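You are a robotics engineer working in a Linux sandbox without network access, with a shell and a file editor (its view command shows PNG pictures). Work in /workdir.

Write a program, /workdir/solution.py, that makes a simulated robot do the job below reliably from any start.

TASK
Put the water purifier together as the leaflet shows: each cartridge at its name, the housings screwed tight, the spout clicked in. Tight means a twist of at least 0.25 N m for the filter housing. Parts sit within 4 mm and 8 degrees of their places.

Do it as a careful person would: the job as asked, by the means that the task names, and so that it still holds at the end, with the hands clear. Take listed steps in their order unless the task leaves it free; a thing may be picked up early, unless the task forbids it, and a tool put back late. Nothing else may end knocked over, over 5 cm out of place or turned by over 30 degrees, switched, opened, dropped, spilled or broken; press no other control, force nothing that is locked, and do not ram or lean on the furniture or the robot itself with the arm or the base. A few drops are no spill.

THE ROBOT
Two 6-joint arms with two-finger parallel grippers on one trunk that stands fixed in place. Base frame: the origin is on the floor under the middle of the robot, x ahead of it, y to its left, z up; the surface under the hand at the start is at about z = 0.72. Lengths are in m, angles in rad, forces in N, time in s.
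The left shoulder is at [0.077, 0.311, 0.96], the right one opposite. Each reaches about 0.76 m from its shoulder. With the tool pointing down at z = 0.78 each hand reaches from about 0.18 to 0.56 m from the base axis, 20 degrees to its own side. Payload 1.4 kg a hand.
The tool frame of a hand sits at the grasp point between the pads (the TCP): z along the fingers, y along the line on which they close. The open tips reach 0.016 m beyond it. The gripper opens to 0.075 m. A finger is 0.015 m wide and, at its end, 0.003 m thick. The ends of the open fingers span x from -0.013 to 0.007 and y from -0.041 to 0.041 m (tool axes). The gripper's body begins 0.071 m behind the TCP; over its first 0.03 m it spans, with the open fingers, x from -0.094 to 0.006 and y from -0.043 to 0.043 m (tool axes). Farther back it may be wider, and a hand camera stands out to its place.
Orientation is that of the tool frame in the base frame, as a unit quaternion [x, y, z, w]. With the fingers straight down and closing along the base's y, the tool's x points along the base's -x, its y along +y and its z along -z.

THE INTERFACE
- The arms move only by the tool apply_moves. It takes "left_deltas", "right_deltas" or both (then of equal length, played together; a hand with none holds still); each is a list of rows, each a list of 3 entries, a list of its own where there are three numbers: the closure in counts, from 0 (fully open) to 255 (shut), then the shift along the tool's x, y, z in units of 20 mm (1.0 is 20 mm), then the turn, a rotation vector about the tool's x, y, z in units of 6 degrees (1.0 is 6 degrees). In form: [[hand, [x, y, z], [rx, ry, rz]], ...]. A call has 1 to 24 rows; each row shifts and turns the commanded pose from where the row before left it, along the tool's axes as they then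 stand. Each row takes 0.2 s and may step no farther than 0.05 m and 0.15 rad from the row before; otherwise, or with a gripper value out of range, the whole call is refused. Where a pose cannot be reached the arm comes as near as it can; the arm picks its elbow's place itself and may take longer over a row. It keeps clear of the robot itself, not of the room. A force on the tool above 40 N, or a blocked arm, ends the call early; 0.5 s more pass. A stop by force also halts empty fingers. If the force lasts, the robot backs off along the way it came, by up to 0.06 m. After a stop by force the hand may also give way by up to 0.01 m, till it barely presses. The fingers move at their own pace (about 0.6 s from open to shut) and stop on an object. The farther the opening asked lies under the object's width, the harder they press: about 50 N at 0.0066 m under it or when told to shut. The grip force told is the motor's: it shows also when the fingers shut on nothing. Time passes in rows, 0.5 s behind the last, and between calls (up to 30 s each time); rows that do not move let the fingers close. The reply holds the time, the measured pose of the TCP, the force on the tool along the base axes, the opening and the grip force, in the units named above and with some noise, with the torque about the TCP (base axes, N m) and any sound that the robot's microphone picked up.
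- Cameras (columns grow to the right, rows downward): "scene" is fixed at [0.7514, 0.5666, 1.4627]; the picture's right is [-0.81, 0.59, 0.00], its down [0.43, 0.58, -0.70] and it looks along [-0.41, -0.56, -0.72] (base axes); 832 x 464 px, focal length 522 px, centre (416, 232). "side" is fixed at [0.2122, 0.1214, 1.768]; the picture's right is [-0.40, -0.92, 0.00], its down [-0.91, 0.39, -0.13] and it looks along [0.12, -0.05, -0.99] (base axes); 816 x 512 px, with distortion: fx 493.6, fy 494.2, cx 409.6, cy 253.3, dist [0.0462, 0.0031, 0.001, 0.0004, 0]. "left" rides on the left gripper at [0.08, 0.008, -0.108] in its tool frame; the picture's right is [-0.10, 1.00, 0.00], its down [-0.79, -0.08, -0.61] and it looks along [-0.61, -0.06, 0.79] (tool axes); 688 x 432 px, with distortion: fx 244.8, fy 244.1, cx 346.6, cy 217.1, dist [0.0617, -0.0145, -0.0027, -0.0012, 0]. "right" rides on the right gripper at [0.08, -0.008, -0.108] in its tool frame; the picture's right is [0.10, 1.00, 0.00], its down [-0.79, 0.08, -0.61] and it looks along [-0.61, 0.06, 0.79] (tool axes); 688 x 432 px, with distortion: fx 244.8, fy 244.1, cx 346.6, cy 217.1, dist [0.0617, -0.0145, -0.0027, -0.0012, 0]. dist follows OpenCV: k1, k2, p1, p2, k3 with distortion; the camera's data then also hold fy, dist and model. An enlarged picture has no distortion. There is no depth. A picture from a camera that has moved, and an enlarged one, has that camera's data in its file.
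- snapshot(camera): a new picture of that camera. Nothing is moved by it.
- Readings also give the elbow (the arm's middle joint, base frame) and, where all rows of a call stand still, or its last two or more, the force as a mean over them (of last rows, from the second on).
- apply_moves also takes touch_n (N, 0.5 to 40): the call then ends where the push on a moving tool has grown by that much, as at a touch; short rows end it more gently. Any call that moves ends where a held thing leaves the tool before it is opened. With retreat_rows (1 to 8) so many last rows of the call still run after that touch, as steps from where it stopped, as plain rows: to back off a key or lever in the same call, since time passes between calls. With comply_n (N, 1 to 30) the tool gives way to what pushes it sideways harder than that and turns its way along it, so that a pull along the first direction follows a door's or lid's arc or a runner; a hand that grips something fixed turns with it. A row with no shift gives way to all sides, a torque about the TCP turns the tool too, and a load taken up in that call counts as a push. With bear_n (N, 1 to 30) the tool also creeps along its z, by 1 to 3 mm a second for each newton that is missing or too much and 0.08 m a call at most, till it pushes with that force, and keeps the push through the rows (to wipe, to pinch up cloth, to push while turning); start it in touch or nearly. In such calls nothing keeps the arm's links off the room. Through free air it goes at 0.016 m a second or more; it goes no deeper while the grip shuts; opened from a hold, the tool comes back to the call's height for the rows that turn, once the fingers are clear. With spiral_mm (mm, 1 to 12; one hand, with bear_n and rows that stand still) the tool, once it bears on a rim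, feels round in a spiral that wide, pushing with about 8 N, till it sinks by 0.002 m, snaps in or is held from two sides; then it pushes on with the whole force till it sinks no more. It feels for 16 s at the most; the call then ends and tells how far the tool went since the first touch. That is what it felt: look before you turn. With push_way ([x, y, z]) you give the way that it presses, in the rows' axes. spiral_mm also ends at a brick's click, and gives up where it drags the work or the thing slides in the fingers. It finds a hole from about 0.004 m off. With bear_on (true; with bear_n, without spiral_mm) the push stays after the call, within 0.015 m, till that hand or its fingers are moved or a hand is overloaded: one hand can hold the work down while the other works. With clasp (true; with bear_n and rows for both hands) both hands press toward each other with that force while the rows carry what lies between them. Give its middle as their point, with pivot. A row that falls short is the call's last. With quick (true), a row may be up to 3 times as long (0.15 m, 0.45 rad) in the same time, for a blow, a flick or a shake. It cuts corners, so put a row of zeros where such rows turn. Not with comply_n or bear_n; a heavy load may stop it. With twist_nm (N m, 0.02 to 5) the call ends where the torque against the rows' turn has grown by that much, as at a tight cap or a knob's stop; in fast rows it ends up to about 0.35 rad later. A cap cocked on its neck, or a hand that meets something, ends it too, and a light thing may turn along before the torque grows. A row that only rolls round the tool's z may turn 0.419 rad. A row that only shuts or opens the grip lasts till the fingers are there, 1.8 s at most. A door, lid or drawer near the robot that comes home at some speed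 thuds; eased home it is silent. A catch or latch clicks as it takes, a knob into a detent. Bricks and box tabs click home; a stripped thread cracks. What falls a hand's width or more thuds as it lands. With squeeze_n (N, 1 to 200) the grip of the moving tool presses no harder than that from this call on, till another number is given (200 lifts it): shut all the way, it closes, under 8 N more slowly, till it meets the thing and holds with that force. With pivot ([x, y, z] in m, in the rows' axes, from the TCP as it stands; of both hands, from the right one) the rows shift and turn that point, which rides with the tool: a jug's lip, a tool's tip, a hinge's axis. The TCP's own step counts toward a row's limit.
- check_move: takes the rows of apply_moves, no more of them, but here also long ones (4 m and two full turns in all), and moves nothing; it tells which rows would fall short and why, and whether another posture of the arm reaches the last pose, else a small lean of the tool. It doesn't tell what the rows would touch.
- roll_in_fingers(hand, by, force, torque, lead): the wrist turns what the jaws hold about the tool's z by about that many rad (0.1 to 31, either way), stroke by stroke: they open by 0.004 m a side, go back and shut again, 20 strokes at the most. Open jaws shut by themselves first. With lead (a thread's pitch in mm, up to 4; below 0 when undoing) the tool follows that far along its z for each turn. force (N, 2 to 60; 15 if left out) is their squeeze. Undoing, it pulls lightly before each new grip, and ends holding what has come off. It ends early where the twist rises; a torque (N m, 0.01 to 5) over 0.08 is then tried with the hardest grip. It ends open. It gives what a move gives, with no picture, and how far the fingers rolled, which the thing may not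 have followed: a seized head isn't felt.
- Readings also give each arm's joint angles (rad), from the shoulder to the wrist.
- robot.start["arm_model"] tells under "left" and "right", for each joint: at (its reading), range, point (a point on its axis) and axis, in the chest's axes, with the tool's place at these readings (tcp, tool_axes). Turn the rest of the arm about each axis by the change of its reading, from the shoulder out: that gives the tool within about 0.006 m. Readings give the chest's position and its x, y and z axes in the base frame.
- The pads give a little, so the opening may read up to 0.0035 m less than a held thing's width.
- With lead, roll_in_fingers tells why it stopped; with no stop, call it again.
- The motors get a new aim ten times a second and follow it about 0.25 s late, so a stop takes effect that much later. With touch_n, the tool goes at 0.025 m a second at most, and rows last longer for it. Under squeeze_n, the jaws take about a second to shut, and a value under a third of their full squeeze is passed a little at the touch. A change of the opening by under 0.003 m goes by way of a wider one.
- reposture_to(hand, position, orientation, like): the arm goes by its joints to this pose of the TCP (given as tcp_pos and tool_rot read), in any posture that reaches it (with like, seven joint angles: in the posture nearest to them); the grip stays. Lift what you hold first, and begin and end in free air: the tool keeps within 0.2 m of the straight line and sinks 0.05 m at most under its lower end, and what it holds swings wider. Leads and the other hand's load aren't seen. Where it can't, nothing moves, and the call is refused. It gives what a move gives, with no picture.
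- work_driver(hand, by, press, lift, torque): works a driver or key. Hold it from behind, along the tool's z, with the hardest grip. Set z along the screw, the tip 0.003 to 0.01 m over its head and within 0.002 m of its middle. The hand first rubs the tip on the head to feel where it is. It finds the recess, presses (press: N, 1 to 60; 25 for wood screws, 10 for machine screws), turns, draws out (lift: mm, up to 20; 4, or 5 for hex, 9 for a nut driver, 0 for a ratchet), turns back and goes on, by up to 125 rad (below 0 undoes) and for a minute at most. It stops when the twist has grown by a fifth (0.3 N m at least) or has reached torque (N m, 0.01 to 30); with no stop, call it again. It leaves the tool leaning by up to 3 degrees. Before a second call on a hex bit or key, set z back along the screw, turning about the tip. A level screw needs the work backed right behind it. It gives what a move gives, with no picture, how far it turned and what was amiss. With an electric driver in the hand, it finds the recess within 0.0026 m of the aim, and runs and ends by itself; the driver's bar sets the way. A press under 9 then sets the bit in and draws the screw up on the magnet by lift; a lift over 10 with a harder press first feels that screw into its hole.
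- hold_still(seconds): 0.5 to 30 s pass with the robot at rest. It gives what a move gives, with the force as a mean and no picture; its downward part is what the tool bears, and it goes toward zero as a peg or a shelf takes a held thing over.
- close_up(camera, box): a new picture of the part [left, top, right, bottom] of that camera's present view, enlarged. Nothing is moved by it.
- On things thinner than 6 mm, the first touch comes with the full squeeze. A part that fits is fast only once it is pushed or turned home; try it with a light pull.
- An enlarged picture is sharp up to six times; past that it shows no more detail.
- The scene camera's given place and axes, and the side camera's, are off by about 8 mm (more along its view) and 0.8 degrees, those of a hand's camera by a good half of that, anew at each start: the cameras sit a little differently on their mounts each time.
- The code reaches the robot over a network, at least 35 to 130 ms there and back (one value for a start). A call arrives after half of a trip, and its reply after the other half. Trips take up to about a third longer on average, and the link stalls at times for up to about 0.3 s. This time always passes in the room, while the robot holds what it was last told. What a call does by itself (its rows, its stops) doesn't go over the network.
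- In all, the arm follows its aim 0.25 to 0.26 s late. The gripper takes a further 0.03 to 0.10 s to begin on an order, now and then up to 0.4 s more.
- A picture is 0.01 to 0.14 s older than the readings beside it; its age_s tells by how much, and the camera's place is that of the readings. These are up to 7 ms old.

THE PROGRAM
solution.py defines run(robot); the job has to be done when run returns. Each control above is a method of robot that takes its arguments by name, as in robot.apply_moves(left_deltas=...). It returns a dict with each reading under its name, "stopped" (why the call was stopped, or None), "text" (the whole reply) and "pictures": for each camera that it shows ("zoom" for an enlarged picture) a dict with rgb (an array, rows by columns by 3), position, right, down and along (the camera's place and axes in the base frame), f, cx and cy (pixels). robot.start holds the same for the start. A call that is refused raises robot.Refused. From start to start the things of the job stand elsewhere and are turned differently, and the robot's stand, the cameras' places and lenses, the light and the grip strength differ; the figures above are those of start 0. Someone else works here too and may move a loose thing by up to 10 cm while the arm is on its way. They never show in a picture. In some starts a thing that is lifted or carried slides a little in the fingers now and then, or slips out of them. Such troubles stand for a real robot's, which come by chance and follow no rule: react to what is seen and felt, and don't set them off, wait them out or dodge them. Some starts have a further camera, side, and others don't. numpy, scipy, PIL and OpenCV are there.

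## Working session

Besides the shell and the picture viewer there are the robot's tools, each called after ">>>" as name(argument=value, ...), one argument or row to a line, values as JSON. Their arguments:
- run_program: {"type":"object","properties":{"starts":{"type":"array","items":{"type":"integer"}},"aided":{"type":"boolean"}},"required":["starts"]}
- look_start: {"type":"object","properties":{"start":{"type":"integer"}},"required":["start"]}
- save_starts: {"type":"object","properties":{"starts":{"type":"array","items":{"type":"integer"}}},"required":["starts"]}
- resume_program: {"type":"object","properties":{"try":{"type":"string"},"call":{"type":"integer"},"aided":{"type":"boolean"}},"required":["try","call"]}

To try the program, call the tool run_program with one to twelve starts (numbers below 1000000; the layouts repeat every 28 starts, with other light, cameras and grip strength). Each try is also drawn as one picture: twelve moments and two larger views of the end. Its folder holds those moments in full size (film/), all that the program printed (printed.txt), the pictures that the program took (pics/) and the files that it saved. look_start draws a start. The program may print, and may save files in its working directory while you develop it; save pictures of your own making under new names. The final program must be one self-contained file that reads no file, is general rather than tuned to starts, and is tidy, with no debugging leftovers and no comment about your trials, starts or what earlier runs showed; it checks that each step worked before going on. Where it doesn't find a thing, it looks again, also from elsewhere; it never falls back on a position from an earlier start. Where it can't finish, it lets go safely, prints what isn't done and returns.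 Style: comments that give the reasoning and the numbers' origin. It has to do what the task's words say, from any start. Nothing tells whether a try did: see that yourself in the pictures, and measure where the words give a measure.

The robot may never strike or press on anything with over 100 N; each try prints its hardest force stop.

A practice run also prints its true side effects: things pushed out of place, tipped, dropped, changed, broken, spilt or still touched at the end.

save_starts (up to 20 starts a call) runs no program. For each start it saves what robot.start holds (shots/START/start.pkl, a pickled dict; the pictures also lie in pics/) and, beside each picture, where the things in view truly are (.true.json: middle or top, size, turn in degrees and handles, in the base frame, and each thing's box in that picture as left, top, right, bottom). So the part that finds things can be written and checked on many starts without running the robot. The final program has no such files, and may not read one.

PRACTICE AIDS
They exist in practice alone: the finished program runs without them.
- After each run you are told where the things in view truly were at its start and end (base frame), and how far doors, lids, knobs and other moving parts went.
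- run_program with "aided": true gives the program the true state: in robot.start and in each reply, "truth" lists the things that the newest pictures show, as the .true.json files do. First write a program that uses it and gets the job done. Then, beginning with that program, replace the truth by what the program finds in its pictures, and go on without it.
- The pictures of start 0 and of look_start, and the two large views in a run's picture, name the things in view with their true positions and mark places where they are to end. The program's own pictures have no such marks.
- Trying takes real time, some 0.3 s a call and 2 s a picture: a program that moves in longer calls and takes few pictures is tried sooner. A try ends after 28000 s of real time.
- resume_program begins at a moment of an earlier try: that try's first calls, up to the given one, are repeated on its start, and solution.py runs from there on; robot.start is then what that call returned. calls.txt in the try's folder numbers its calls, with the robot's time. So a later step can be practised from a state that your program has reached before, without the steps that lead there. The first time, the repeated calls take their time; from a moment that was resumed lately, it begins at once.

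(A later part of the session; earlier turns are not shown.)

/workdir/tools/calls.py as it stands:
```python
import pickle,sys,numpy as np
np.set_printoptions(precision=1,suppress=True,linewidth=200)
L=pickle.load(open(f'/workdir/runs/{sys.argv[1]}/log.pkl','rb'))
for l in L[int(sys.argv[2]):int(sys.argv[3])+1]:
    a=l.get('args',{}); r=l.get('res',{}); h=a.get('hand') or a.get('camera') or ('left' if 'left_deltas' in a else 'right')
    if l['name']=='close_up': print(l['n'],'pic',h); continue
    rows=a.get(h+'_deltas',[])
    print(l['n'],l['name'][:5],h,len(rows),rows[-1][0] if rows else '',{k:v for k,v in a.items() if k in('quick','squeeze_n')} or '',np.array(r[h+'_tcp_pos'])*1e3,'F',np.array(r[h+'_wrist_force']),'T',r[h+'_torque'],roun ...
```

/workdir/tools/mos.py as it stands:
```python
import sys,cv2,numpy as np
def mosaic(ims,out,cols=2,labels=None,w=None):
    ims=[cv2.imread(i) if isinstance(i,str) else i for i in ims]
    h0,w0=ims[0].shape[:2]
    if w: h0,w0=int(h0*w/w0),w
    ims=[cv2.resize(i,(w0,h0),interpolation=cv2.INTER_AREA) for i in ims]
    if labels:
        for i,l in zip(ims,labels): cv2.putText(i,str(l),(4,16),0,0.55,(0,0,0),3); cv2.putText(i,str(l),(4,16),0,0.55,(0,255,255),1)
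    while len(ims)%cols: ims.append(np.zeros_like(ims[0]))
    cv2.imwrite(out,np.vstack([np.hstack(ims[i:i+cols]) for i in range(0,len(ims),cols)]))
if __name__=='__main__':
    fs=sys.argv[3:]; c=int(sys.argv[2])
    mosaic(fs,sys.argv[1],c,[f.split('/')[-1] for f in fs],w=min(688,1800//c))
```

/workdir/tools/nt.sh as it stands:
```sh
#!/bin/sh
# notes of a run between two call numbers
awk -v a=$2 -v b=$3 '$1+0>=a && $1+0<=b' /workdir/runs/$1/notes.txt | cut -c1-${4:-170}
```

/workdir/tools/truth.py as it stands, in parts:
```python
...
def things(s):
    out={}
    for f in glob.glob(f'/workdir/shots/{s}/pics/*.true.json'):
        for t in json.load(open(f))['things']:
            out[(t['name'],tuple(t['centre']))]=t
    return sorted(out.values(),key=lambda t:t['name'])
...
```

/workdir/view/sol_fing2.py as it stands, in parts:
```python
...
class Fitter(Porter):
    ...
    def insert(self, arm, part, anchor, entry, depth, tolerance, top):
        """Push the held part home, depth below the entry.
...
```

>>> save_starts(
  starts=[14,15,16,17,18,19,20,21,22,23,24,25,2,7,10,12],
)

```text
shots/14: start.pkl, pics/000_scene.true.json, pics/000_right.true.json, pics/000_left.true.json, pics/000_side.true.json
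shots/15: start.pkl, pics/000_scene.true.json, pics/000_right.true.json, pics/000_left.true.json, pics/000_side.true.json
shots/16: start.pkl, pics/000_scene.true.json, pics/000_right.true.json, pics/000_left.true.json, pics/000_side.true.json
shots/17: start.pkl, pics/000_scene.true.json, pics/000_right.true.json, pics/000_left.true.json, pics/000_side.true.json
shots/18: start.pkl, pics/000_scene.true.json, pics/000_right.true.json, pics/000_left.true.json, pics/000_side.true.json
shots/19: start.pkl, pics/000_scene.true.json, pics/000_right.true.json, pics/000_left.true.json, pics/000_side.true.json
shots/20: start.pkl, pics/000_scene.true.json, pics/000_right.true.json, pics/000_left.true.json, pics/000_side.true.json
shots/21: start.pkl, pics/000_scene.true.json, pics/000_right.true.json, pics/000_left.true.json, pics/000_side.true.json
shots/22: start.pkl, pics/000_scene.true.json, pics/000_right.true.json, pics/000_left.true.json, pics/000_side.true.json
shots/23: start.pkl, pics/000_scene.true.json, pics/000_right.true.json, pics/000_left.true.json, pics/000_side.true.json
shots/24: start.pkl, pics/000_scene.true.json, pics/000_right.true.json, pics/000_left.true.json, pics/000_side.true.json
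shots/25: start.pkl, pics/000_scene.true.json, pics/000_right.true.json, pics/000_left.true.json, pics/000_side.true.json
shots/2: start.pkl, pics/000_scene.true.json, pics/000_right.true.json, pics/000_left.true.json, pics/000_side.true.json
shots/7: start.pkl, pics/000_scene.true.json, pics/000_right.true.json, pics/000_left.true.json, pics/000_side.true.json
shots/10: start.pkl, pics/000_scene.true.json, pics/000_right.true.json, pics/000_left.true.json, pics/000_side.true.json
shots/12: start.pkl, pics/000_scene.true.json, pics/000_right.true.json, pics/000_left.true.json, pics/000_side.true.json
```

```bash
cd /workdir; sh tools/nt.sh 035_start14 0 102 200| grep -i "plug\|sediment" | grep -v observe | head -50; echo; sh tools/nt.sh 035_start14 486 492 200; echo;  sh tools/nt.sh 035_start14 492 570 200 | grep -v observe | grep -i "plug"; cat tools/truth.py; python3 - <<'E'
import sys; sys.path.insert(0,'tools')
from truth import things
for k,v in things(14).items() if isinstance(things(14),dict) else enumerate(things(14)): print(k,str(v)[:150])
E
```

```text
18 candidate end plug (1.684 1.669 1.039 0.7226)
18 examine end plug ((0.9997 5 0 0) (0.7955 5 117 180) (0.7786 5 53 180) (0.7324 4 117 90)) 5 [0.32  0.048 0.738] [0. 0. 1.]
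18 candidate end plug (1.669 1.039 0.7226)
18 examine end plug ((0.9516 5 0 0) (0.8779 5 53 180) (0.7832 5 117 180) (0.8397 5 117 -150)) 5 [0.384 0.328 0.738] [0. 0. 1.]
18 candidate end plug (1.039 0.7226)
18 examine end plug ((0.8949 5 0 0) (0.694 4 117 -90) (0.8366 5 117 120) (0.8869 5 53 120)) 5 [0.604 0.22  0.738] [0. 0. 1.]
18 candidate sediment cartridge (1.059 1.004 0.9978 0.9784)
18 examine sediment cartridge ((0.1822 1 90 83)) 4 [ 0.796 -0.04   0.742] [0.13  0.992 0.   ]
20 examine sediment cartridge ((0.08382 1 90 83)) 5 [ 0.796 -0.04   0.742] [0.13  0.992 0.   ]
20 candidate sediment cartridge (1.004 0.9978 0.9784 0.9494)
20 examine sediment cartridge ((0 0 90 97)) 5 [ 0.808 -0.188  0.742] [0.13  0.992 0.   ]
22 examine sediment cartridge ((0 0 90 83)) 5 [ 0.808 -0.188  0.742] [0.13  0.992 0.   ]
22 candidate sediment cartridge (0.9978 0.9784 0.9494 0.9452)
22 examine sediment cartridge ((0 0 90 90)) 4 [ 0.796 -0.012  0.742] [0.13  0.992 0.   ]
24 examine sediment cartridge ((0 0 90 90)) 5 [ 0.796 -0.012  0.742] [0.13  0.992 0.   ]
24 candidate sediment cartridge (0.9784 0.9494 0.9452 0.9108)
24 examine sediment cartridge ((0 0 90 83)) 4 [ 0.808 -0.1    0.742] [0.13  0.992 0.   ]
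27 examine sediment cartridge ((0.09217 1 90 90)) 5 [ 0.808 -0.1    0.742] [0.13  0.992 0.   ]
62 candidate sediment cartridge (1.077 0.9398 0.918 0.9128)
62 examine sediment cartridge ((0 0 90 97)) 5 [ 0.796 -0.192  0.742] [0.13  0.992 0.   ]
64 examine sediment cartridge ((0 0 90 83)) 5 [ 0.796 -0.192  0.742] [0.13  0.992 0.   ]
64 candidate sediment cartridge (0.9398 0.918 0.9128 0.9101)
64 examine sediment cartridge ((0.1276 1 90 83)) 5 [ 0.808 -0.112  0.742] [0.13  0.992 0.   ]
67 examine sediment cartridge ((0.08207 1 90 97)) 5 [ 0.808 -0.112  0.742] [0.13  0.992 0.   ]
67 candidate sediment cartridge (0.918 0.9128 0.9101 0.8971)
67 examine sediment cartridge ((0 0 90 83)) 5 [ 0.796 -0.016  0.742] [0.13  0.992 0.   ]
70 examine sediment cartridge ((0 0 90 83)) 5 [ 0.796 -0.016  0.742] [0.13  0.992 0.   ]
70 candidate sediment cartridge (0.9128 0.9101 0.8971 0.8963)
70 examine sediment cartridge ((0.1502 1 90 83)) 5 [0.808 0.008 0.742] [0.13  0.992 0.   ]
73 examine sediment cartridge ((0.08949 1 90 90)) 5 [0.808 0.008 0.742] [0.13  0.992 0.   ]
92 candidate sediment cartridge (1.075 1.013 0.9846 0.9818)
92 examine sediment cartridge ((0 0 90 97)) 5 [ 0.796 -0.192  0.742] [0.13  0.992 0.   ]
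94 examine sediment cartridge ((0 0 90 83)) 5 [ 0.796 -0.192  0.742] [0.13  0.992 0.   ]
94 candidate sediment cartridge (1.013 0.9846 0.9818 0.9671)
94 examine sediment cartridge ((0.1571 1 90 90)) 5 [0.808 0.068 0.742] [0.13  0.992 0.   ]
97 examine sediment cartridge ((0.09768 1 90 90)) 5 [0.808 0.068 0.742] [0.13  0.992 0.   ]
97 candidate sediment cartridge (0.9846 0.9818 0.9671 0.9372)
97 examine sediment cartridge ((0 0 90 97)) 5 [ 0.808 -0.124  0.742] [0.13  0.992 0.   ]
99 examine sediment cartridge ((0 0 90 90)) 5 [ 0.808 -0.124  0.742] [0.13  0.992 0.   ]
99 candidate sediment cartridge (0.9818 0.9671 0.9372 0.8987)
99 examine sediment cartridge ((0.1182 1 90 90)) 5 [ 0.808 -0.156  0.742] [0.13  0.992 0.   ]
102 examine sediment cartridge ((0 0 90 90)) 5 [ 0.808 -0.156  0.742] [0.13  0.992 0.   ]

488 observe base (0.89 109)
488   surprise 1.7 shift [ 0.433  0.648 -0.633]
488 observe end plug (0.84 129)
488 examine end plug ((0.843 1 0 93)) 1 [ 0.431 -0.076  0.853] [ 0. -0.  1.]
488 SITS end plug [0.775 0.418 0.194] [1.4 0.9] 5.156
488 SITS end plug [0.775 0.418 0.194] [1.4 0.9] 5.156
488 wall 833 robot 746
488 ===== fit the end plug at neck 1 777.6
488 PLAN end plug 1.091 left 40 True [ 0.435 -0.16   0.84 ] 0 1 0
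488 travel left 1 2 5 [0.58  0.229 0.779]
491 observe end plug None
491 observe end plug None
491 observe end plug None
491 observe end plug None
491 examine end plug ((0 0 53 -120) (0 0 53 180) (0 0 53 -150) (0 0 53 150)) 1 [0.605 0.217 0.737] [0.799 0.    0.602]
491 observe end plug None
491 examine end plug ((0 0 0 -7)) 1 [0.605 0.217 0.732] [-0.009 -0.009  1.   ]
491 observe end plug None
491 TROUBLE the end plug is not where it was
491 wall 839 robot 751
491 ===== fit the end plug at neck 1 784.1
491 travel left 5 5 1 [0.3 0.4 1. ]

510 candidate end plug (1.036 0.8625)
510 examine end plug ((0.8429 5 0 0) (0.842 5 117 -90) (0.8993 5 117 120) (0.7042 4 53 120)) 5 [0.652 0.248 0.738] [0. 0. 1.]
560 PLAN end plug 1.155 left 40 True [ 0.434 -0.16   0.84 ] 0 1 0
565 examine end plug ((0 0 117 0) (0 0 53 0) (0 0 53 -120) (0 0 117 150)) 1 [0.652 0.249 0.737] [0.799 0.    0.602]
565 examine end plug ((0 0 0 7)) 1 [0.652 0.249 0.732] [-0.03   0.029  0.999]
565 TROUBLE the end plug is not where it was
565 ===== fit the end plug at neck 1 913.9
import json,glob,pickle,numpy as np
def things(s):
    out={}
    for f in glob.glob(f'/workdir/shots/{s}/pics/*.true.json'):
        for t in json.load(open(f))['things']:
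            out[(t['name'],tuple(t['centre']))]=t
    return sorted(out.values(),key=lambda t:t['name'])
def start(s): return pickle.load(open(f'/workdir/shots/{s}/start.pkl','rb'))
0 {'name': 'carbon cartridge', 'centre': [0.65, 0.3, 0.77], 'size': [0.035, 0.035, 0.1], 'yaw': -175.0, 'tilt': 0, 'foot_top_z': [0.72, 0.82], 'box': [4
1 {'name': 'cartridge board', 'centre': [0.457, 0.214, 0.731], 'size': [0.21, 0.27, 0.022], 'yaw': -90.0, 'tilt': 0, 'foot_top_z': [0.72, 0.742], 'box':
2 {'name': 'end plug', 'centre': [0.334, 0.05, 0.733], 'size': [0.028, 0.028, 0.027], 'yaw': -63.0, 'tilt': 0, 'foot_top_z': [0.72, 0.747], 'box': [232,
3 {'name': 'end plug', 'centre': [0.4, 0.329, 0.733], 'size': [0.028, 0.028, 0.027], 'yaw': -130.0, 'tilt': 0, 'foot_top_z': [0.72, 0.747], 'box': [454,
4 {'name': 'end plug', 'centre': [0.619, 0.218, 0.733], 'size': [0.028, 0.028, 0.027], 'yaw': -70.0, 'tilt': 180, 'foot_top_z': [0.72, 0.747], 'box': [3
5 {'name': 'filter housing', 'centre': [0.31, -0.318, 0.786], 'size': [0.054, 0.054, 0.132], 'yaw': -147.0, 'tilt': 0, 'foot_top_z': [0.72, 0.852]}
6 {'name': 'filter housing', 'centre': [0.557, -0.446, 0.794], 'size': [0.054, 0.054, 0.132], 'yaw': 140.0, 'tilt': 0, 'foot_top_z': [0.728, 0.86], 'box
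7 {'name': 'filter housing', 'centre': [0.487, -0.265, 0.786], 'size': [0.054, 0.054, 0.132], 'yaw': 165.0, 'tilt': 0, 'foot_top_z': [0.72, 0.852], 'box
8 {'name': 'housing board', 'centre': [0.547, -0.431, 0.736], 'size': [0.18, 0.27, 0.032], 'yaw': -74.0, 'tilt': 0, 'foot_top_z': [0.72, 0.752], 'box': 
9 {'name': 'mineral cartridge', 'centre': [0.5, 0.284, 0.778], 'size': [0.035, 0.035, 0.1], 'yaw': 160.0, 'tilt': 0, 'foot_top_z': [0.728, 0.828], 'box'
10 {'name': 'purifier base', 'centre': [0.452, -0.061, 0.745], 'size': [0.28, 0.11, 0.05], 'yaw': 92.0, 'tilt': 0, 'foot_top_z': [0.72, 0.77], 'box': [79
11 {'name': 'purifier spout', 'centre': [0.466, -0.505, 0.834], 'size': [0.018, 0.069, 0.201], 'yaw': -74.0, 'tilt': 1, 'foot_top_z': [0.733, 0.936]}
12 {'name': 'seal ring', 'centre': [0.367, 0.15, 0.738], 'size': [0.055, 0.055, 0.005], 'yaw': -90.0, 'tilt': 0, 'foot_top_z': [0.736, 0.741], 'box': [30
13 {'name': 'seal ring', 'centre': [0.457, 0.15, 0.738], 'size': [0.055, 0.055, 0.005], 'yaw': -90.0, 'tilt': 0, 'foot_top_z': [0.736, 0.741], 'box': [31
14 {'name': 'seal ring', 'centre': [0.547, 0.149, 0.738], 'size': [0.055, 0.055, 0.005], 'yaw': -90.0, 'tilt': 0, 'foot_top_z': [0.736, 0.741], 'box': [3
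15 {'name': 'sediment cartridge', 'centre': [0.533, 0.357, 0.77], 'size': [0.035, 0.035, 0.1], 'yaw': -32.0, 'tilt': 0, 'foot_top_z': [0.72, 0.82], 'box'
```

View /workdir/runs/035_start14/film.png

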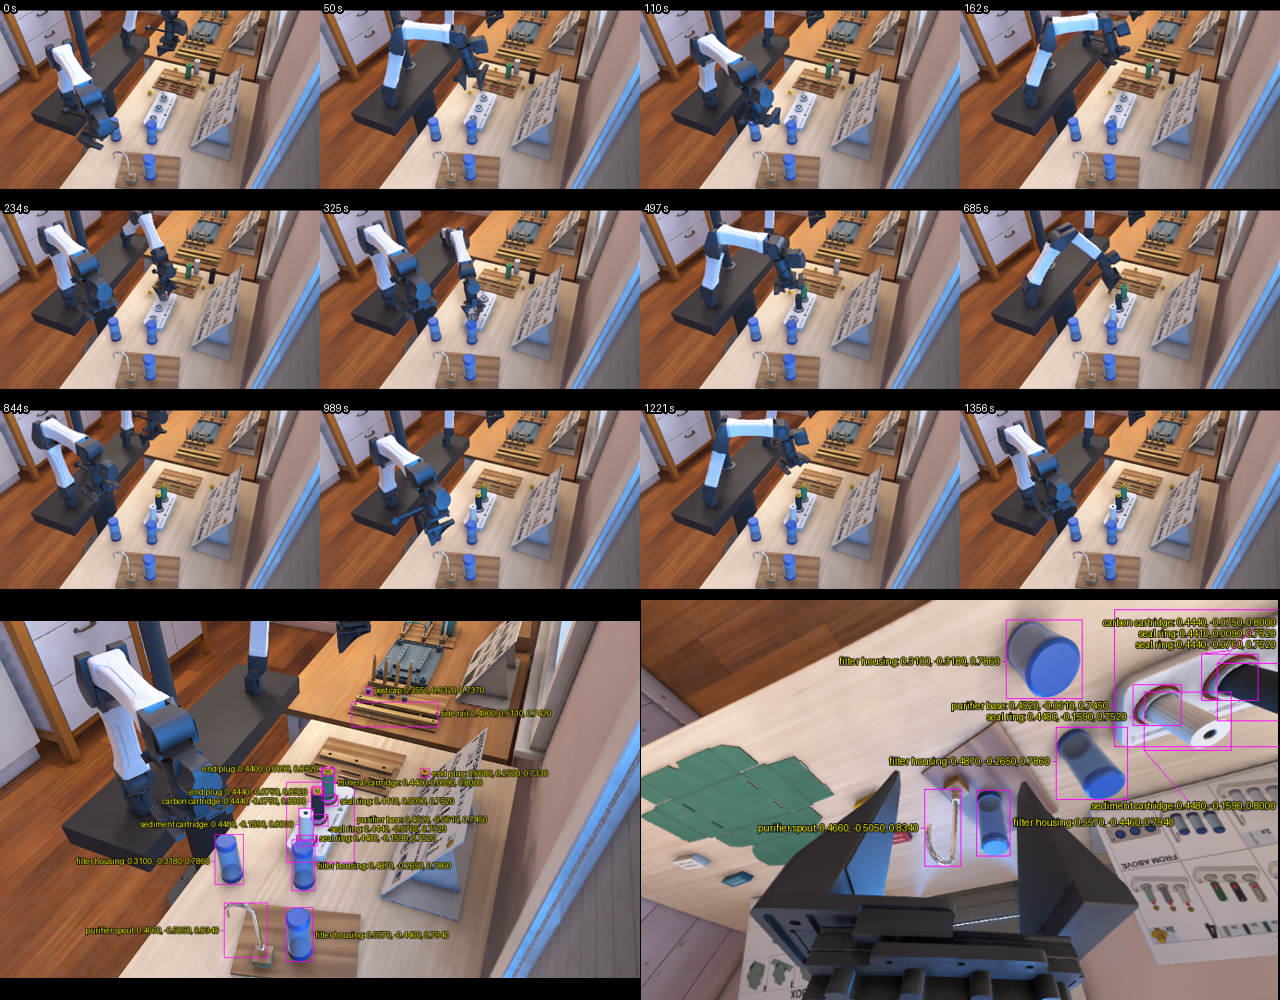

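```bash
cd /workdir; python3 - <<'E'
import sys,os; sys.path.insert(0,'tools')
from truth import things
seen={}
for s in sorted(map(int,os.listdir('shots'))):
    T=things(s); d=seen.setdefault(s%28,{})
    for t in T:
        if any(k in t['name'] for k in ('plug','housing','cartridge','spout','seal','purifier')) and 'board' not in t['name']:
            d[(t['name'],round(t['centre'][0],2),round(t['centre'][1],2))]=t
for l in sorted(seen):
    d=seen[l]; b=[t for t in d.values() if t['name']=='purifier base']
    print(l,len(d),'base',b and (b[0]['centre'][:2],b[0]['yaw']),'|',' '.join(f"{t['name'].replace('filter ','').replace(' cartridge','').replace('end ','')}{t['centre'][:2]}t{t['tilt']}" for t in d.values() if t['tilt']>3))
E
```

```text
0 14 base ([0.357, -0.06], 26.0) | 
1 14 base ([0.313, -0.122], 1.0) | housing[0.68, -0.405]t91 mineral[0.316, 0.35]t90
2 14 base ([0.397, 0.007], 171.0) | carbon[0.53, 0.41]t90
3 15 base ([0.469, 0.001], 171.0) | housing[0.593, -0.129]t91
4 14 base ([0.45, -0.127], -91.0) | plug[0.537, 0.263]t57 housing[0.344, -0.315]t91
5 14 base ([0.414, 0.045], 143.0) | 
6 14 base ([0.467, 0.068], -90.0) | 
7 14 base ([0.405, -0.059], -94.0) | plug[0.208, 0.014]t49 mineral[0.221, 0.074]t90
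8 14 base ([0.406, 0.089], -84.0) | housing[0.484, -0.125]t91 housing[0.546, -0.107]t91
9 14 base ([0.483, -0.071], 172.0) | 
10 14 base ([0.379, 0.083], -34.0) | housing[0.276, -0.076]t91 housing[0.57, -0.13]t91 mineral[0.221, 0.421]t90
11 14 base ([0.417, -0.14], -103.0) | 
12 14 base ([0.52, -0.121], -98.0) | housing[0.364, -0.208]t91 housing[0.654, -0.439]t91 sediment[0.531, 0.352]t90
13 14 base ([0.394, -0.017], 93.0) | housing[0.316, -0.222]t91
14 14 base ([0.452, -0.061], 92.0) | plug[0.619, 0.218]t180
15 14 base ([0.546, -0.068], 105.0) | 
16 14 base ([0.423, -0.015], -20.0) | 
17 14 base ([0.48, -0.078], -88.0) | housing[0.683, -0.413]t91
18 14 base ([0.321, -0.123], 13.0) | housing[0.511, -0.268]t91
19 14 base ([0.539, 0.089], -128.0) | housing[0.641, -0.115]t91
20 14 base ([0.569, 0.078], 94.0) | housing[0.436, -0.128]t95
21 14 base ([0.301, 0.053], -124.0) | carbon[0.51, 0.491]t90
22 14 base ([0.395, -0.13], -90.0) | mineral[0.197, 0.139]t90
23 14 base ([0.458, -0.073], -95.0) | 
24 14 base ([0.502, -0.063], -88.0) | carbon[0.639, 0.344]t90
25 14 base ([0.565, -0.067], -71.0) | mineral[0.493, 0.381]t91
```

```bash
cd /workdir; grep -n "TROUBLE\|=====" runs/035_start21/notes.txt | cut -c1-120; python3 - <<'E'
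import sys; sys.path.insert(0,'tools')
from truth import things
for t in things(21): print(t['name'],t['centre'],t['yaw'],t['tilt'],t['foot_top_z'])
E
```

```text
1:0 ===== find the parts 0
226:30 ===== fit the seal ring at neck 3 63.8
258:59 ===== fit the seal ring at neck 2 102.5
289:87 ===== fit the seal ring at neck 1 136.5
330:121 ===== fit the mineral cartridge at neck 3 174.1
360:147 ===== fit the carbon cartridge at neck 2 212.8
395:194 ===== fit the sediment cartridge at neck 1 292.6
426:218 ===== fit the end plug at neck 3 327.7
479:267 ===== fit the end plug at neck 2 390.2
501:274 TROUBLE the end plug is not where it was
503:274 ===== fit the end plug at neck 2 408.6
710:368 ===== fit the end plug at neck 1 539.4
722:371 TROUBLE no hand can take the end plug to its place
724:371 ===== fit the end plug at neck 1 545.1
725:371 TROUBLE no hand can take the end plug to its place
727:371 ===== fit the end plug at neck 1 545.1
869:398 TROUBLE no hand can take the end plug to its place
871:398 ===== fit the end plug at neck 1 603.5
973:425 TROUBLE no hand can take the end plug to its place
975:425 ===== fit the end plug at neck 1 655.5
1081:454 TROUBLE no hand can take the end plug to its place
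1083:454 ===== fit the end plug at neck 1 709.5
1309:511 TROUBLE no hand can take the end plug to its place
carbon cartridge [0.51, 0.491, 0.737] 1.0 90 [0.714, 0.761]
cartridge board [0.375, 0.32, 0.731] -90.0 0 [0.72, 0.742]
end plug [0.247, 0.357, 0.741] -137.0 0 [0.728, 0.755]
end plug [0.216, 0.422, 0.733] 161.0 0 [0.72, 0.747]
end plug [0.509, 0.364, 0.741] 92.0 0 [0.728, 0.755]
filter housing [0.206, -0.176, 0.786] -22.0 0 [0.72, 0.852]
filter housing [0.3, -0.292, 0.794] -179.0 0 [0.728, 0.86]
filter housing [0.394, -0.15, 0.786] -130.0 0 [0.72, 0.852]
mineral cartridge [0.274, 0.443, 0.77] 176.0 0 [0.72, 0.82]
purifier base [0.301, 0.053, 0.745] -124.0 0 [0.72, 0.77]
purifier spout [0.252, -0.391, 0.834] -84.0 1 [0.733, 0.936]
seal ring [0.285, 0.256, 0.738] -90.0 0 [0.736, 0.741]
seal ring [0.375, 0.256, 0.738] -90.0 0 [0.736, 0.741]
seal ring [0.465, 0.256, 0.738] -90.0 0 [0.736, 0.741]
sediment cartridge [0.377, 0.463, 0.77] -14.0 0 [0.72, 0.82]
side rail [0.39, 0.611, 0.742] 0.0 0 [0.736, 0.748]
```

```bash
cd /workdir; sh tools/nt.sh 035_start21 218 372 190 | grep -v "observe\|settle\|surprise\|wall" | grep -v "housing\|spout\|leaflet"
```

```text
218 examine sediment cartridge ((0.8959 1 0 -124)) 1 [0.36  0.127 0.801] [ 0. -0.  1.]
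218 SITS sediment cartridge [ 1.1 -0.  -0.3] [0.041 0.023] 7.561
218 SITS sediment cartridge [ 1.1 -0.  -0.3] [0.041 0.023] 7.561
218 ===== fit the end plug at neck 3 327.7
218 PLAN end plug 0.3777 left 20 True [ 0.265 -0.012  0.84 ] 0 1 0
218 travel left 1 2 4 [0.49  0.361 0.795]
223 examine end plug ((0 0 53 -150) (0 0 53 150) (0.9027 1 53 180) (0 0 53 -120)) 1 [0.505 0.362 0.737] [0.799 0.    0.602]
223 examine end plug ((0 0 0 4)) 1 [0.505 0.362 0.741] [-0.001 -0.011  1.   ]
223 PLAN end plug 0.7302 left 10 True [ 0.264 -0.012  0.84 ] 0 1 0
223 travel left 4 4 5 [0.208 0.42  0.79 ]
226 examine end plug ((0 0 117 120) (0 0 117 150) (0 0 117 180) (0 0 117 90)) 1 [0.21  0.42  0.737] [0.799 0.    0.602]
226 examine end plug ((0.8523 1 0 0)) 1 [0.21  0.42  0.734] [-0.001 -0.001  1.   ]
229 gripped end plug 0.0139 16.3
230 travel left 1 2 1 [ 0.263 -0.011  0.904]
234 held end plug (0.84 65 1.1 [11.  -7.4 -5.1  0.2 -0.3 -0.1])
236 held end plug (0.81 60 0.9 [-2.   9.8  0.8 -0.3  0.   0.3])
236 ALIGN end plug [ 0.983 -0.517] 3.313 [ 0.335 -0.198] 2
249 held end plug (0.82 62 0.9 [ 0.2 -1.1 -0.   0.2 -0.2 -0.1])
249 ALIGN end plug [ 0.483 -0.196] 3.849 [ 0.389 -0.252] 2
261 held end plug (0.84 63 0.8 [-1.9  1.2  1.  -0.3 -0.1 -0.1])
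261 ALIGN end plug [-0.039 -0.138] 4.723 [ 0.573 -0.323] 2
262 PUSH end plug 0.012 [  0.7   0.1 -11. ] [-0.5 -0.2  2.2]
263 PUSH end plug 0.0125 [ -0.1   0.1 -11.1] [-0.3 -0.8  2.3]
267 examine end plug ((0.9332 1 0 -124)) 1 [ 0.264 -0.012  0.853] [0. 0. 1.]
267 SITS end plug [-0.4  0.2 -1.4] [ 0.045 -0.393] -1.88
267 SITS end plug [-0.4  0.2 -1.4] [ 0.045 -0.393] -1.88
267 ===== fit the end plug at neck 2 390.2
267 PLAN end plug 2.253 left -15 False [0.492 0.14  0.72 ] 124 1 0
267 travel left 1 1 5 [0.489 0.367 0.767]
270 examine end plug ((0 0 0 0) (0.9997 1 117 180) (0.9997 1 117 -150) (0.9997 1 117 150)) 1 [0.531 0.365 0.738] [0. 0. 1.]
270 examine end plug ((0.8596 1 61 -180)) 1 [0.531 0.365 0.731] [-0.878  0.03   0.477]
270 PLAN end plug 3.142 left 90 False [ 0.368 -0.064  0.725] 169 0.6018 0
270 travel left 5 5 5 [0.233 0.386 0.77 ]
274 examine end plug ((0 0 0 0) (0 0 53 -30) (0 0 53 -60) (0 0 53 -150)) 1 [0.242 0.355 0.738] [0. 0. 1.]
274 examine end plug ((0 0 121 -93)) 1 [0.242 0.355 0.738] [-0.253  0.816 -0.52 ]
274 TROUBLE the end plug is not where it was
274 ===== fit the end plug at neck 2 408.6
274 travel left 5 5 1 [0.3 0.4 1. ]
293 travel right 1 1 1 [ 0.4 -0.3  1. ]
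295 travel right 1 1 1 [ 0.3 -0.4  1. ]
297 candidate end plug (1.378 1.293 0.8151 0.7291)
297 examine end plug ((0.7777 4 0 0) (0.7184 4 53 -90) (0.7448 4 117 -60) (0.7547 4 117 -90)) 5 [0.528 0.364 0.738] [0. 0. 1.]
297 candidate end plug (1.293 0.8151 0.7291 0.6437)
297 examine end plug ((0.9281 5 0 0) (0.9199 5 53 120) (0.7917 5 53 90) (0.4512 3 53 30)) 5 [0.296 0.38  0.738] [0. 0. 1.]
297 arch 1.252 0.8797 0.9051
297 arch 5.421 0.7742 0.8421
297 arch 2.618 0.8039 0.8341
297 travel right 1 1 1 [ 0.4 -0.4  1. ]
299 arch 2.83 0.7468 0.795
299 arch 1.252 0.8797 0.9051
299 arch 5.421 0.7742 0.8421
299 arch 2.618 0.8039 0.8341
299 travel right 1 1 1 [ 0.3 -0.4  1. ]
318 PLAN end plug 0.3358 left 10 True [0.311 0.057 0.84 ] 0 1 0
318 travel left 1 1 4 [0.29  0.373 0.796]
323 examine end plug ((0 0 117 -120) (0 0 53 -120) (0 0 53 -150) (0 0 117 -150)) 1 [0.295 0.377 0.737] [0.799 0.    0.602]
323 examine end plug ((0.8502 1 0 7)) 1 [0.295 0.377 0.74 ] [-0.002  0.026  1.   ]
326 gripped end plug 0.0139 16.4
327 travel left 1 2 1 [0.31  0.058 0.905]
331 held end plug (0.79 64 1.2 [-8.2 -5.4  3.9  0.6 -0.2 -1.1])
340 held end plug (0.83 68 1.8 [ 19.5  42.2 -10.7   0.5  -0.1   1.5])
340 ALIGN end plug [-0.6 -1. ] 1.6 [ 2.4 -0.7] 2
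353 held end plug (0.73 66 2.3 [-16.6  23.6  10.8   0.5  -0.1   0.6])
353 ALIGN end plug [0.571 0.95 ] 4.109 [ 0.1 -1.9] 2
355 held end plug (0.81 65 0.7 [  2.9 -51.   -2.2  -0.6   0.1  -1.5])
355 ALIGN end plug [0.21  0.036] 5.886 [-1.7  0.6] 2
360 held end plug (0.78 62 1.2 [ 4.9 -6.3 -2.5 -0.1 -0.   0.4])
360 ALIGN end plug [-0.145 -0.397] 2.413 [-1.5  0.8] 2
362 held end plug (0.8 63 0.7 [-1.5 -0.1  0.8 -0.   0.1  0.1])
362 ALIGN end plug [ 0.08  -0.211] 2.31 [-1.6  0.7] 2
363 PUSH end plug 0.012 [ -0.1  -0.1 -12.9] [-0.2  0.2  5.3]
364 PUSH end plug 0.0125 [ -0.1   0.3 -12.5] [-0.4  0.3  2.7]
368 examine end plug ((0.9414 1 0 -124)) 1 [0.311 0.058 0.854] [ 0. -0.  1.]
368 SITS end plug [ 0.6 -1.2  0.8] [-0.225 -0.4  ] 0.9618
368 SITS end plug [ 0.6 -1.2  0.8] [-0.225 -0.4  ] 0.9618
368 ===== fit the end plug at neck 1 539.4
368 PLAN end plug 0.3728 left 20 True [0.358 0.127 0.84 ] 0 1 0
368 travel left 1 1 5 [0.518 0.363 0.784]
371 examine end plug ((0.9581 1 117 180) (0.8748 1 117 -150) (0 0 117 150) (0 0 53 -150)) 1 [0.533 0.365 0.737] [0.799 0.    0.602]
371 examine end plug ((0 0 0 -12)) 1 [0.533 0.365 0.73 ] [ 0.006 -0.003  1.   ]
371 TROUBLE no hand can take the end plug to its place
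371 ===== fit the end plug at neck 1 545.1
371 TROUBLE no hand can take the end plug to its place
371 ===== fit the end plug at neck 1 545.1
371 travel left 5 5 1 [0.3 0.4 1. ]
```

```bash
cd /workdir; python3 tools/mos.py view/a.png 2 runs/035_start21/fit_0223.jpg runs/035_start21/fit_0270.jpg runs/035_start21/fit_0274.jpg runs/035_start21/fit_0371.jpg;  sh tools/nt.sh 035_start21 0 30 190 | grep "examine end plug"; sh tools/nt.sh 035_start21 147 194 190 | grep -v "observe\|settle\|surprise\|wall"; python3 tools/calls.py 035_start21 147 175
```

```text
20 examine end plug ((0.6471 3 0 0) (0.6071 3 53 -30) (0.6791 3 117 -90) (0.7988 4 117 0)) 4 [0.244 0.36  0.738] [0. 0. 1.]
23 examine end plug ((0.7152 4 0 0) (0.2867 3 53 -30) (0.7527 4 117 -60) (0.8327 4 117 -90)) 5 [0.244 0.36  0.738] [0. 0. 1.]
23 examine end plug ((0.5961 2 0 0) (0.4272 2 117 30) (0.7816 3 117 60) (0.8121 3 117 90)) 3 [0.212 0.42  0.738] [0. 0. 1.]
25 examine end plug ((0.8244 3 0 0) (0.2351 2 117 0) (0.1857 2 117 30) (0.3469 3 53 60)) 4 [0.212 0.42  0.738] [0. 0. 1.]
25 examine end plug ((0 0 0 0) (0 0 117 180) (0.2224 1 117 -150) (0.2521 1 117 90)) 3 [ 0.356 -0.56   0.738] [0. 0. 1.]
28 examine end plug ((0 0 0 0) (0.1066 1 53 30) (0.1896 2 53 60) (0.09698 1 53 -90)) 4 [ 0.356 -0.56   0.738] [0. 0. 1.]
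28 examine end plug ((0.9757 5 0 0) (0.789 5 53 -60) (0.8256 5 53 120) (0.609 4 117 0)) 5 [0.504 0.36  0.738] [0. 0. 1.]
147 examine mineral cartridge ((0.9136 1 0 -124)) 1 [ 0.265 -0.011  0.801] [0. 0. 1.]
147 SITS mineral cartridge [-0.1 -0.  -1.5] [-0.    -0.004] 2.142
147 SITS mineral cartridge [-0.1 -0.  -1.5] [-0.    -0.004] 2.142
147 ===== fit the carbon cartridge at neck 2 212.8
147 PLAN carbon cartridge 2.624 left 60 False [ 0.5   -0.128  0.72 ] 124 1 0
147 travel left 2 2 5 [0.498 0.442 0.79 ]
158 gripped carbon cartridge 0.0352 20.8
159 travel left 2 3 2 [ 0.497 -0.124  0.833]
163 held carbon cartridge (0.95 167 1.1 [  1.2 -22.7  -5.4  -1.4  -0.4   2.5])
165 set down carbon cartridge [-1.1 -1.  -0.4] [-1.8  0.5  3.2]
168 PLAN carbon cartridge 0.2965 right 10 True [0.312 0.058 0.751] 0 1 0
168 travel left 4 4 1 [0.3 0.4 1. ]
169 travel right 1 1 3 [ 0.491 -0.141  0.848]
178 gripped carbon cartridge 0.0348 22.8
179 travel right 2 2 1 [0.31  0.056 0.864]
183 held carbon cartridge (0.93 195 1.3 [ 0.6  1.3 -1.3  0.9 -1.2 -0.1])
188 held carbon cartridge (0.84 110 0.9 [-0.8 12.6  1.7 -0.5  0.5  0.6])
188 ALIGN carbon cartridge [ 0.423 -0.006] 2.498 [0.494 0.427] 2
189 PUSH carbon cartridge 0.012 [ -0.4   0.1 -12.9] [-0.2 -0.3  1.1]
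190 PUSH carbon cartridge 0.02 [ -0.3  -0.8 -21.4] [0.  0.6 1.3]
194 examine carbon cartridge ((0.8581 1 0 -124)) 1 [0.312 0.058 0.801] [ 0. -0.  1.]
194 SITS carbon cartridge [ 0.5  0.1 -1.3] [ 0.183 -0.025] 4.995
194 SITS carbon cartridge [ 0.5  0.1 -1.3] [ 0.183 -0.025] 4.995
194 ===== fit the sediment cartridge at neck 1 292.6
194 PLAN sediment cartridge 0.2763 left 10 True [0.36  0.127 0.751] 0 1 0
194 travel right 2 2 1 [ 0.3 -0.4  1. ]
147 pic left
148 apply left 24 83  [503.8 444.7 786.9] F [-0.2  0.8  1.8] T [-0.06, 0.02, 0.04] 50.6  
149 repos left 0   [504.8 444.3 787.4] F [ 0.9 -0.2  0.6] T [0.01, 0.0, -0.01] 50.6  
150 pic left
151 apply left 10 83  [509.8 467.5 752.8] F [-5.3 -0.9  2.6] T [0.03, 0.08, 0.05] 50.6  
152 apply left 6 83  [514.3 472.5 746.8] F [-5.1 -1.3  3.9] T [-0.1, 0.05, 0.05] 50.6  
153 apply left 2 83 {'quick': True} [514.7 472.1 747.4] F [-1.  -1.2  2.1] T [-0.33, 0.03, 0.01] 50.6  
154 apply left 2 83 {'quick': True} [515.9 471.3 748.2] F [ 0.4 -0.6  1.5] T [-0.28, 0.04, 0.02] 50.6  
155 apply left 2 83 {'quick': True} [516.2 471.9 748.5] F [-4.  -0.7 -0.2] T [-0.02, -0.09, 0.01] 50.7  
156 apply left 2 83 {'quick': True} [519.  472.7 748.5] F [ 0.5 -1.5  2.3] T [-0.27, 0.05, 0.03] 50.7  
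157 apply left 5 83  [520.9 471.8 746.3] F [ 4.6 -0.6  0.9] T [-0.27, 0.11, 0.04] 50.7  
158 apply left 2 255 {'squeeze_n': 25} [517.2 471.5 743.9] F [ 2.7 -0.1  1.3] T [-0.1, 0.03, 0.05] 35.2  
159 apply left 10 255  [515.3 470.7 781.2] F [-0.5  0.6 -3.6] T [0.06, -0.04, -0.05] 35.1  
160 apply left 24 255  [ 495.9 -125.5  826.7] F [ 0.6 -0.7  1.2] T [0.1, 0.0, 0.03] 35.6  
161 apply left 2 255  [ 496.4 -125.7  827.4] F [-0.1 -0.5  1.1] T [0.11, 0.0, 0.04] 35.6  
162 repos left 0   [ 496.7 -125.4  827.8] F [ 0.   0.  -0.5] T [-0.02, -0.05, 0.02] 35.6  
163 pic left
164 apply left 5 255  [ 496.2 -120.8  803.9] F [ 0.4 -0.9  2.1] T [0.07, 0.12, 0.04] 35.6  
165 apply left 7 255  [ 498.6 -123.6  794.7] F [-1.8  0.5  3.2] T [0.03, 0.09, 0.08] 35.6  
166 apply left 1 255  [ 498.1 -124.6  795.9] F [ 0.4  0.5 -0.5] T [0.05, 0.05, -0.04] 35.6  
167 apply left 2 100 {'squeeze_n': 200} [ 498.1 -124.7  795.9] F [ 1.  -1.5 -0.7] T [0.03, 0.01, -0.02] 45.9  
168 apply left 8 100  [467.5 -89.6 825.3] F [ 4.  -4.3 -3.2] T [0.04, 0.07, 0.08] 45.9  
169 apply left 22 100  [ 309.7  416.8 1009.8] F [ 0.6 -1.8 -3. ] T [0.01, -0.09, -0.05] 45.9  
170 apply right 15 0  [ 493.7 -140.6  907. ] F [-5.6 -2.6 -1.5] T [-0.06, 0.05, -0.1] 75.1  
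171 apply right 2 83 {'squeeze_n': 200} [ 494.3 -140.1  907.2] F [-6.8 -2.4 -0.1] T [-0.1, 0.06, -0.06] 51.0  
172 apply right 7 83  [ 494.1 -140.2  846. ] F [ 0.3 -0.6  1.9] T [0.03, 0.06, -0.01] 51.0  
173 repos right 0   [ 494.6 -140.6  846.7] F [0.6 0.  0. ] T [-0.03, -0.01, -0.02] 51.0  
174 pic right
175 apply right 10 83  [ 497.2 -130.   804.3] F [ 0.7 -0.5  1.1] T [-0.09, 0.05, -0.07] 51.0  
```

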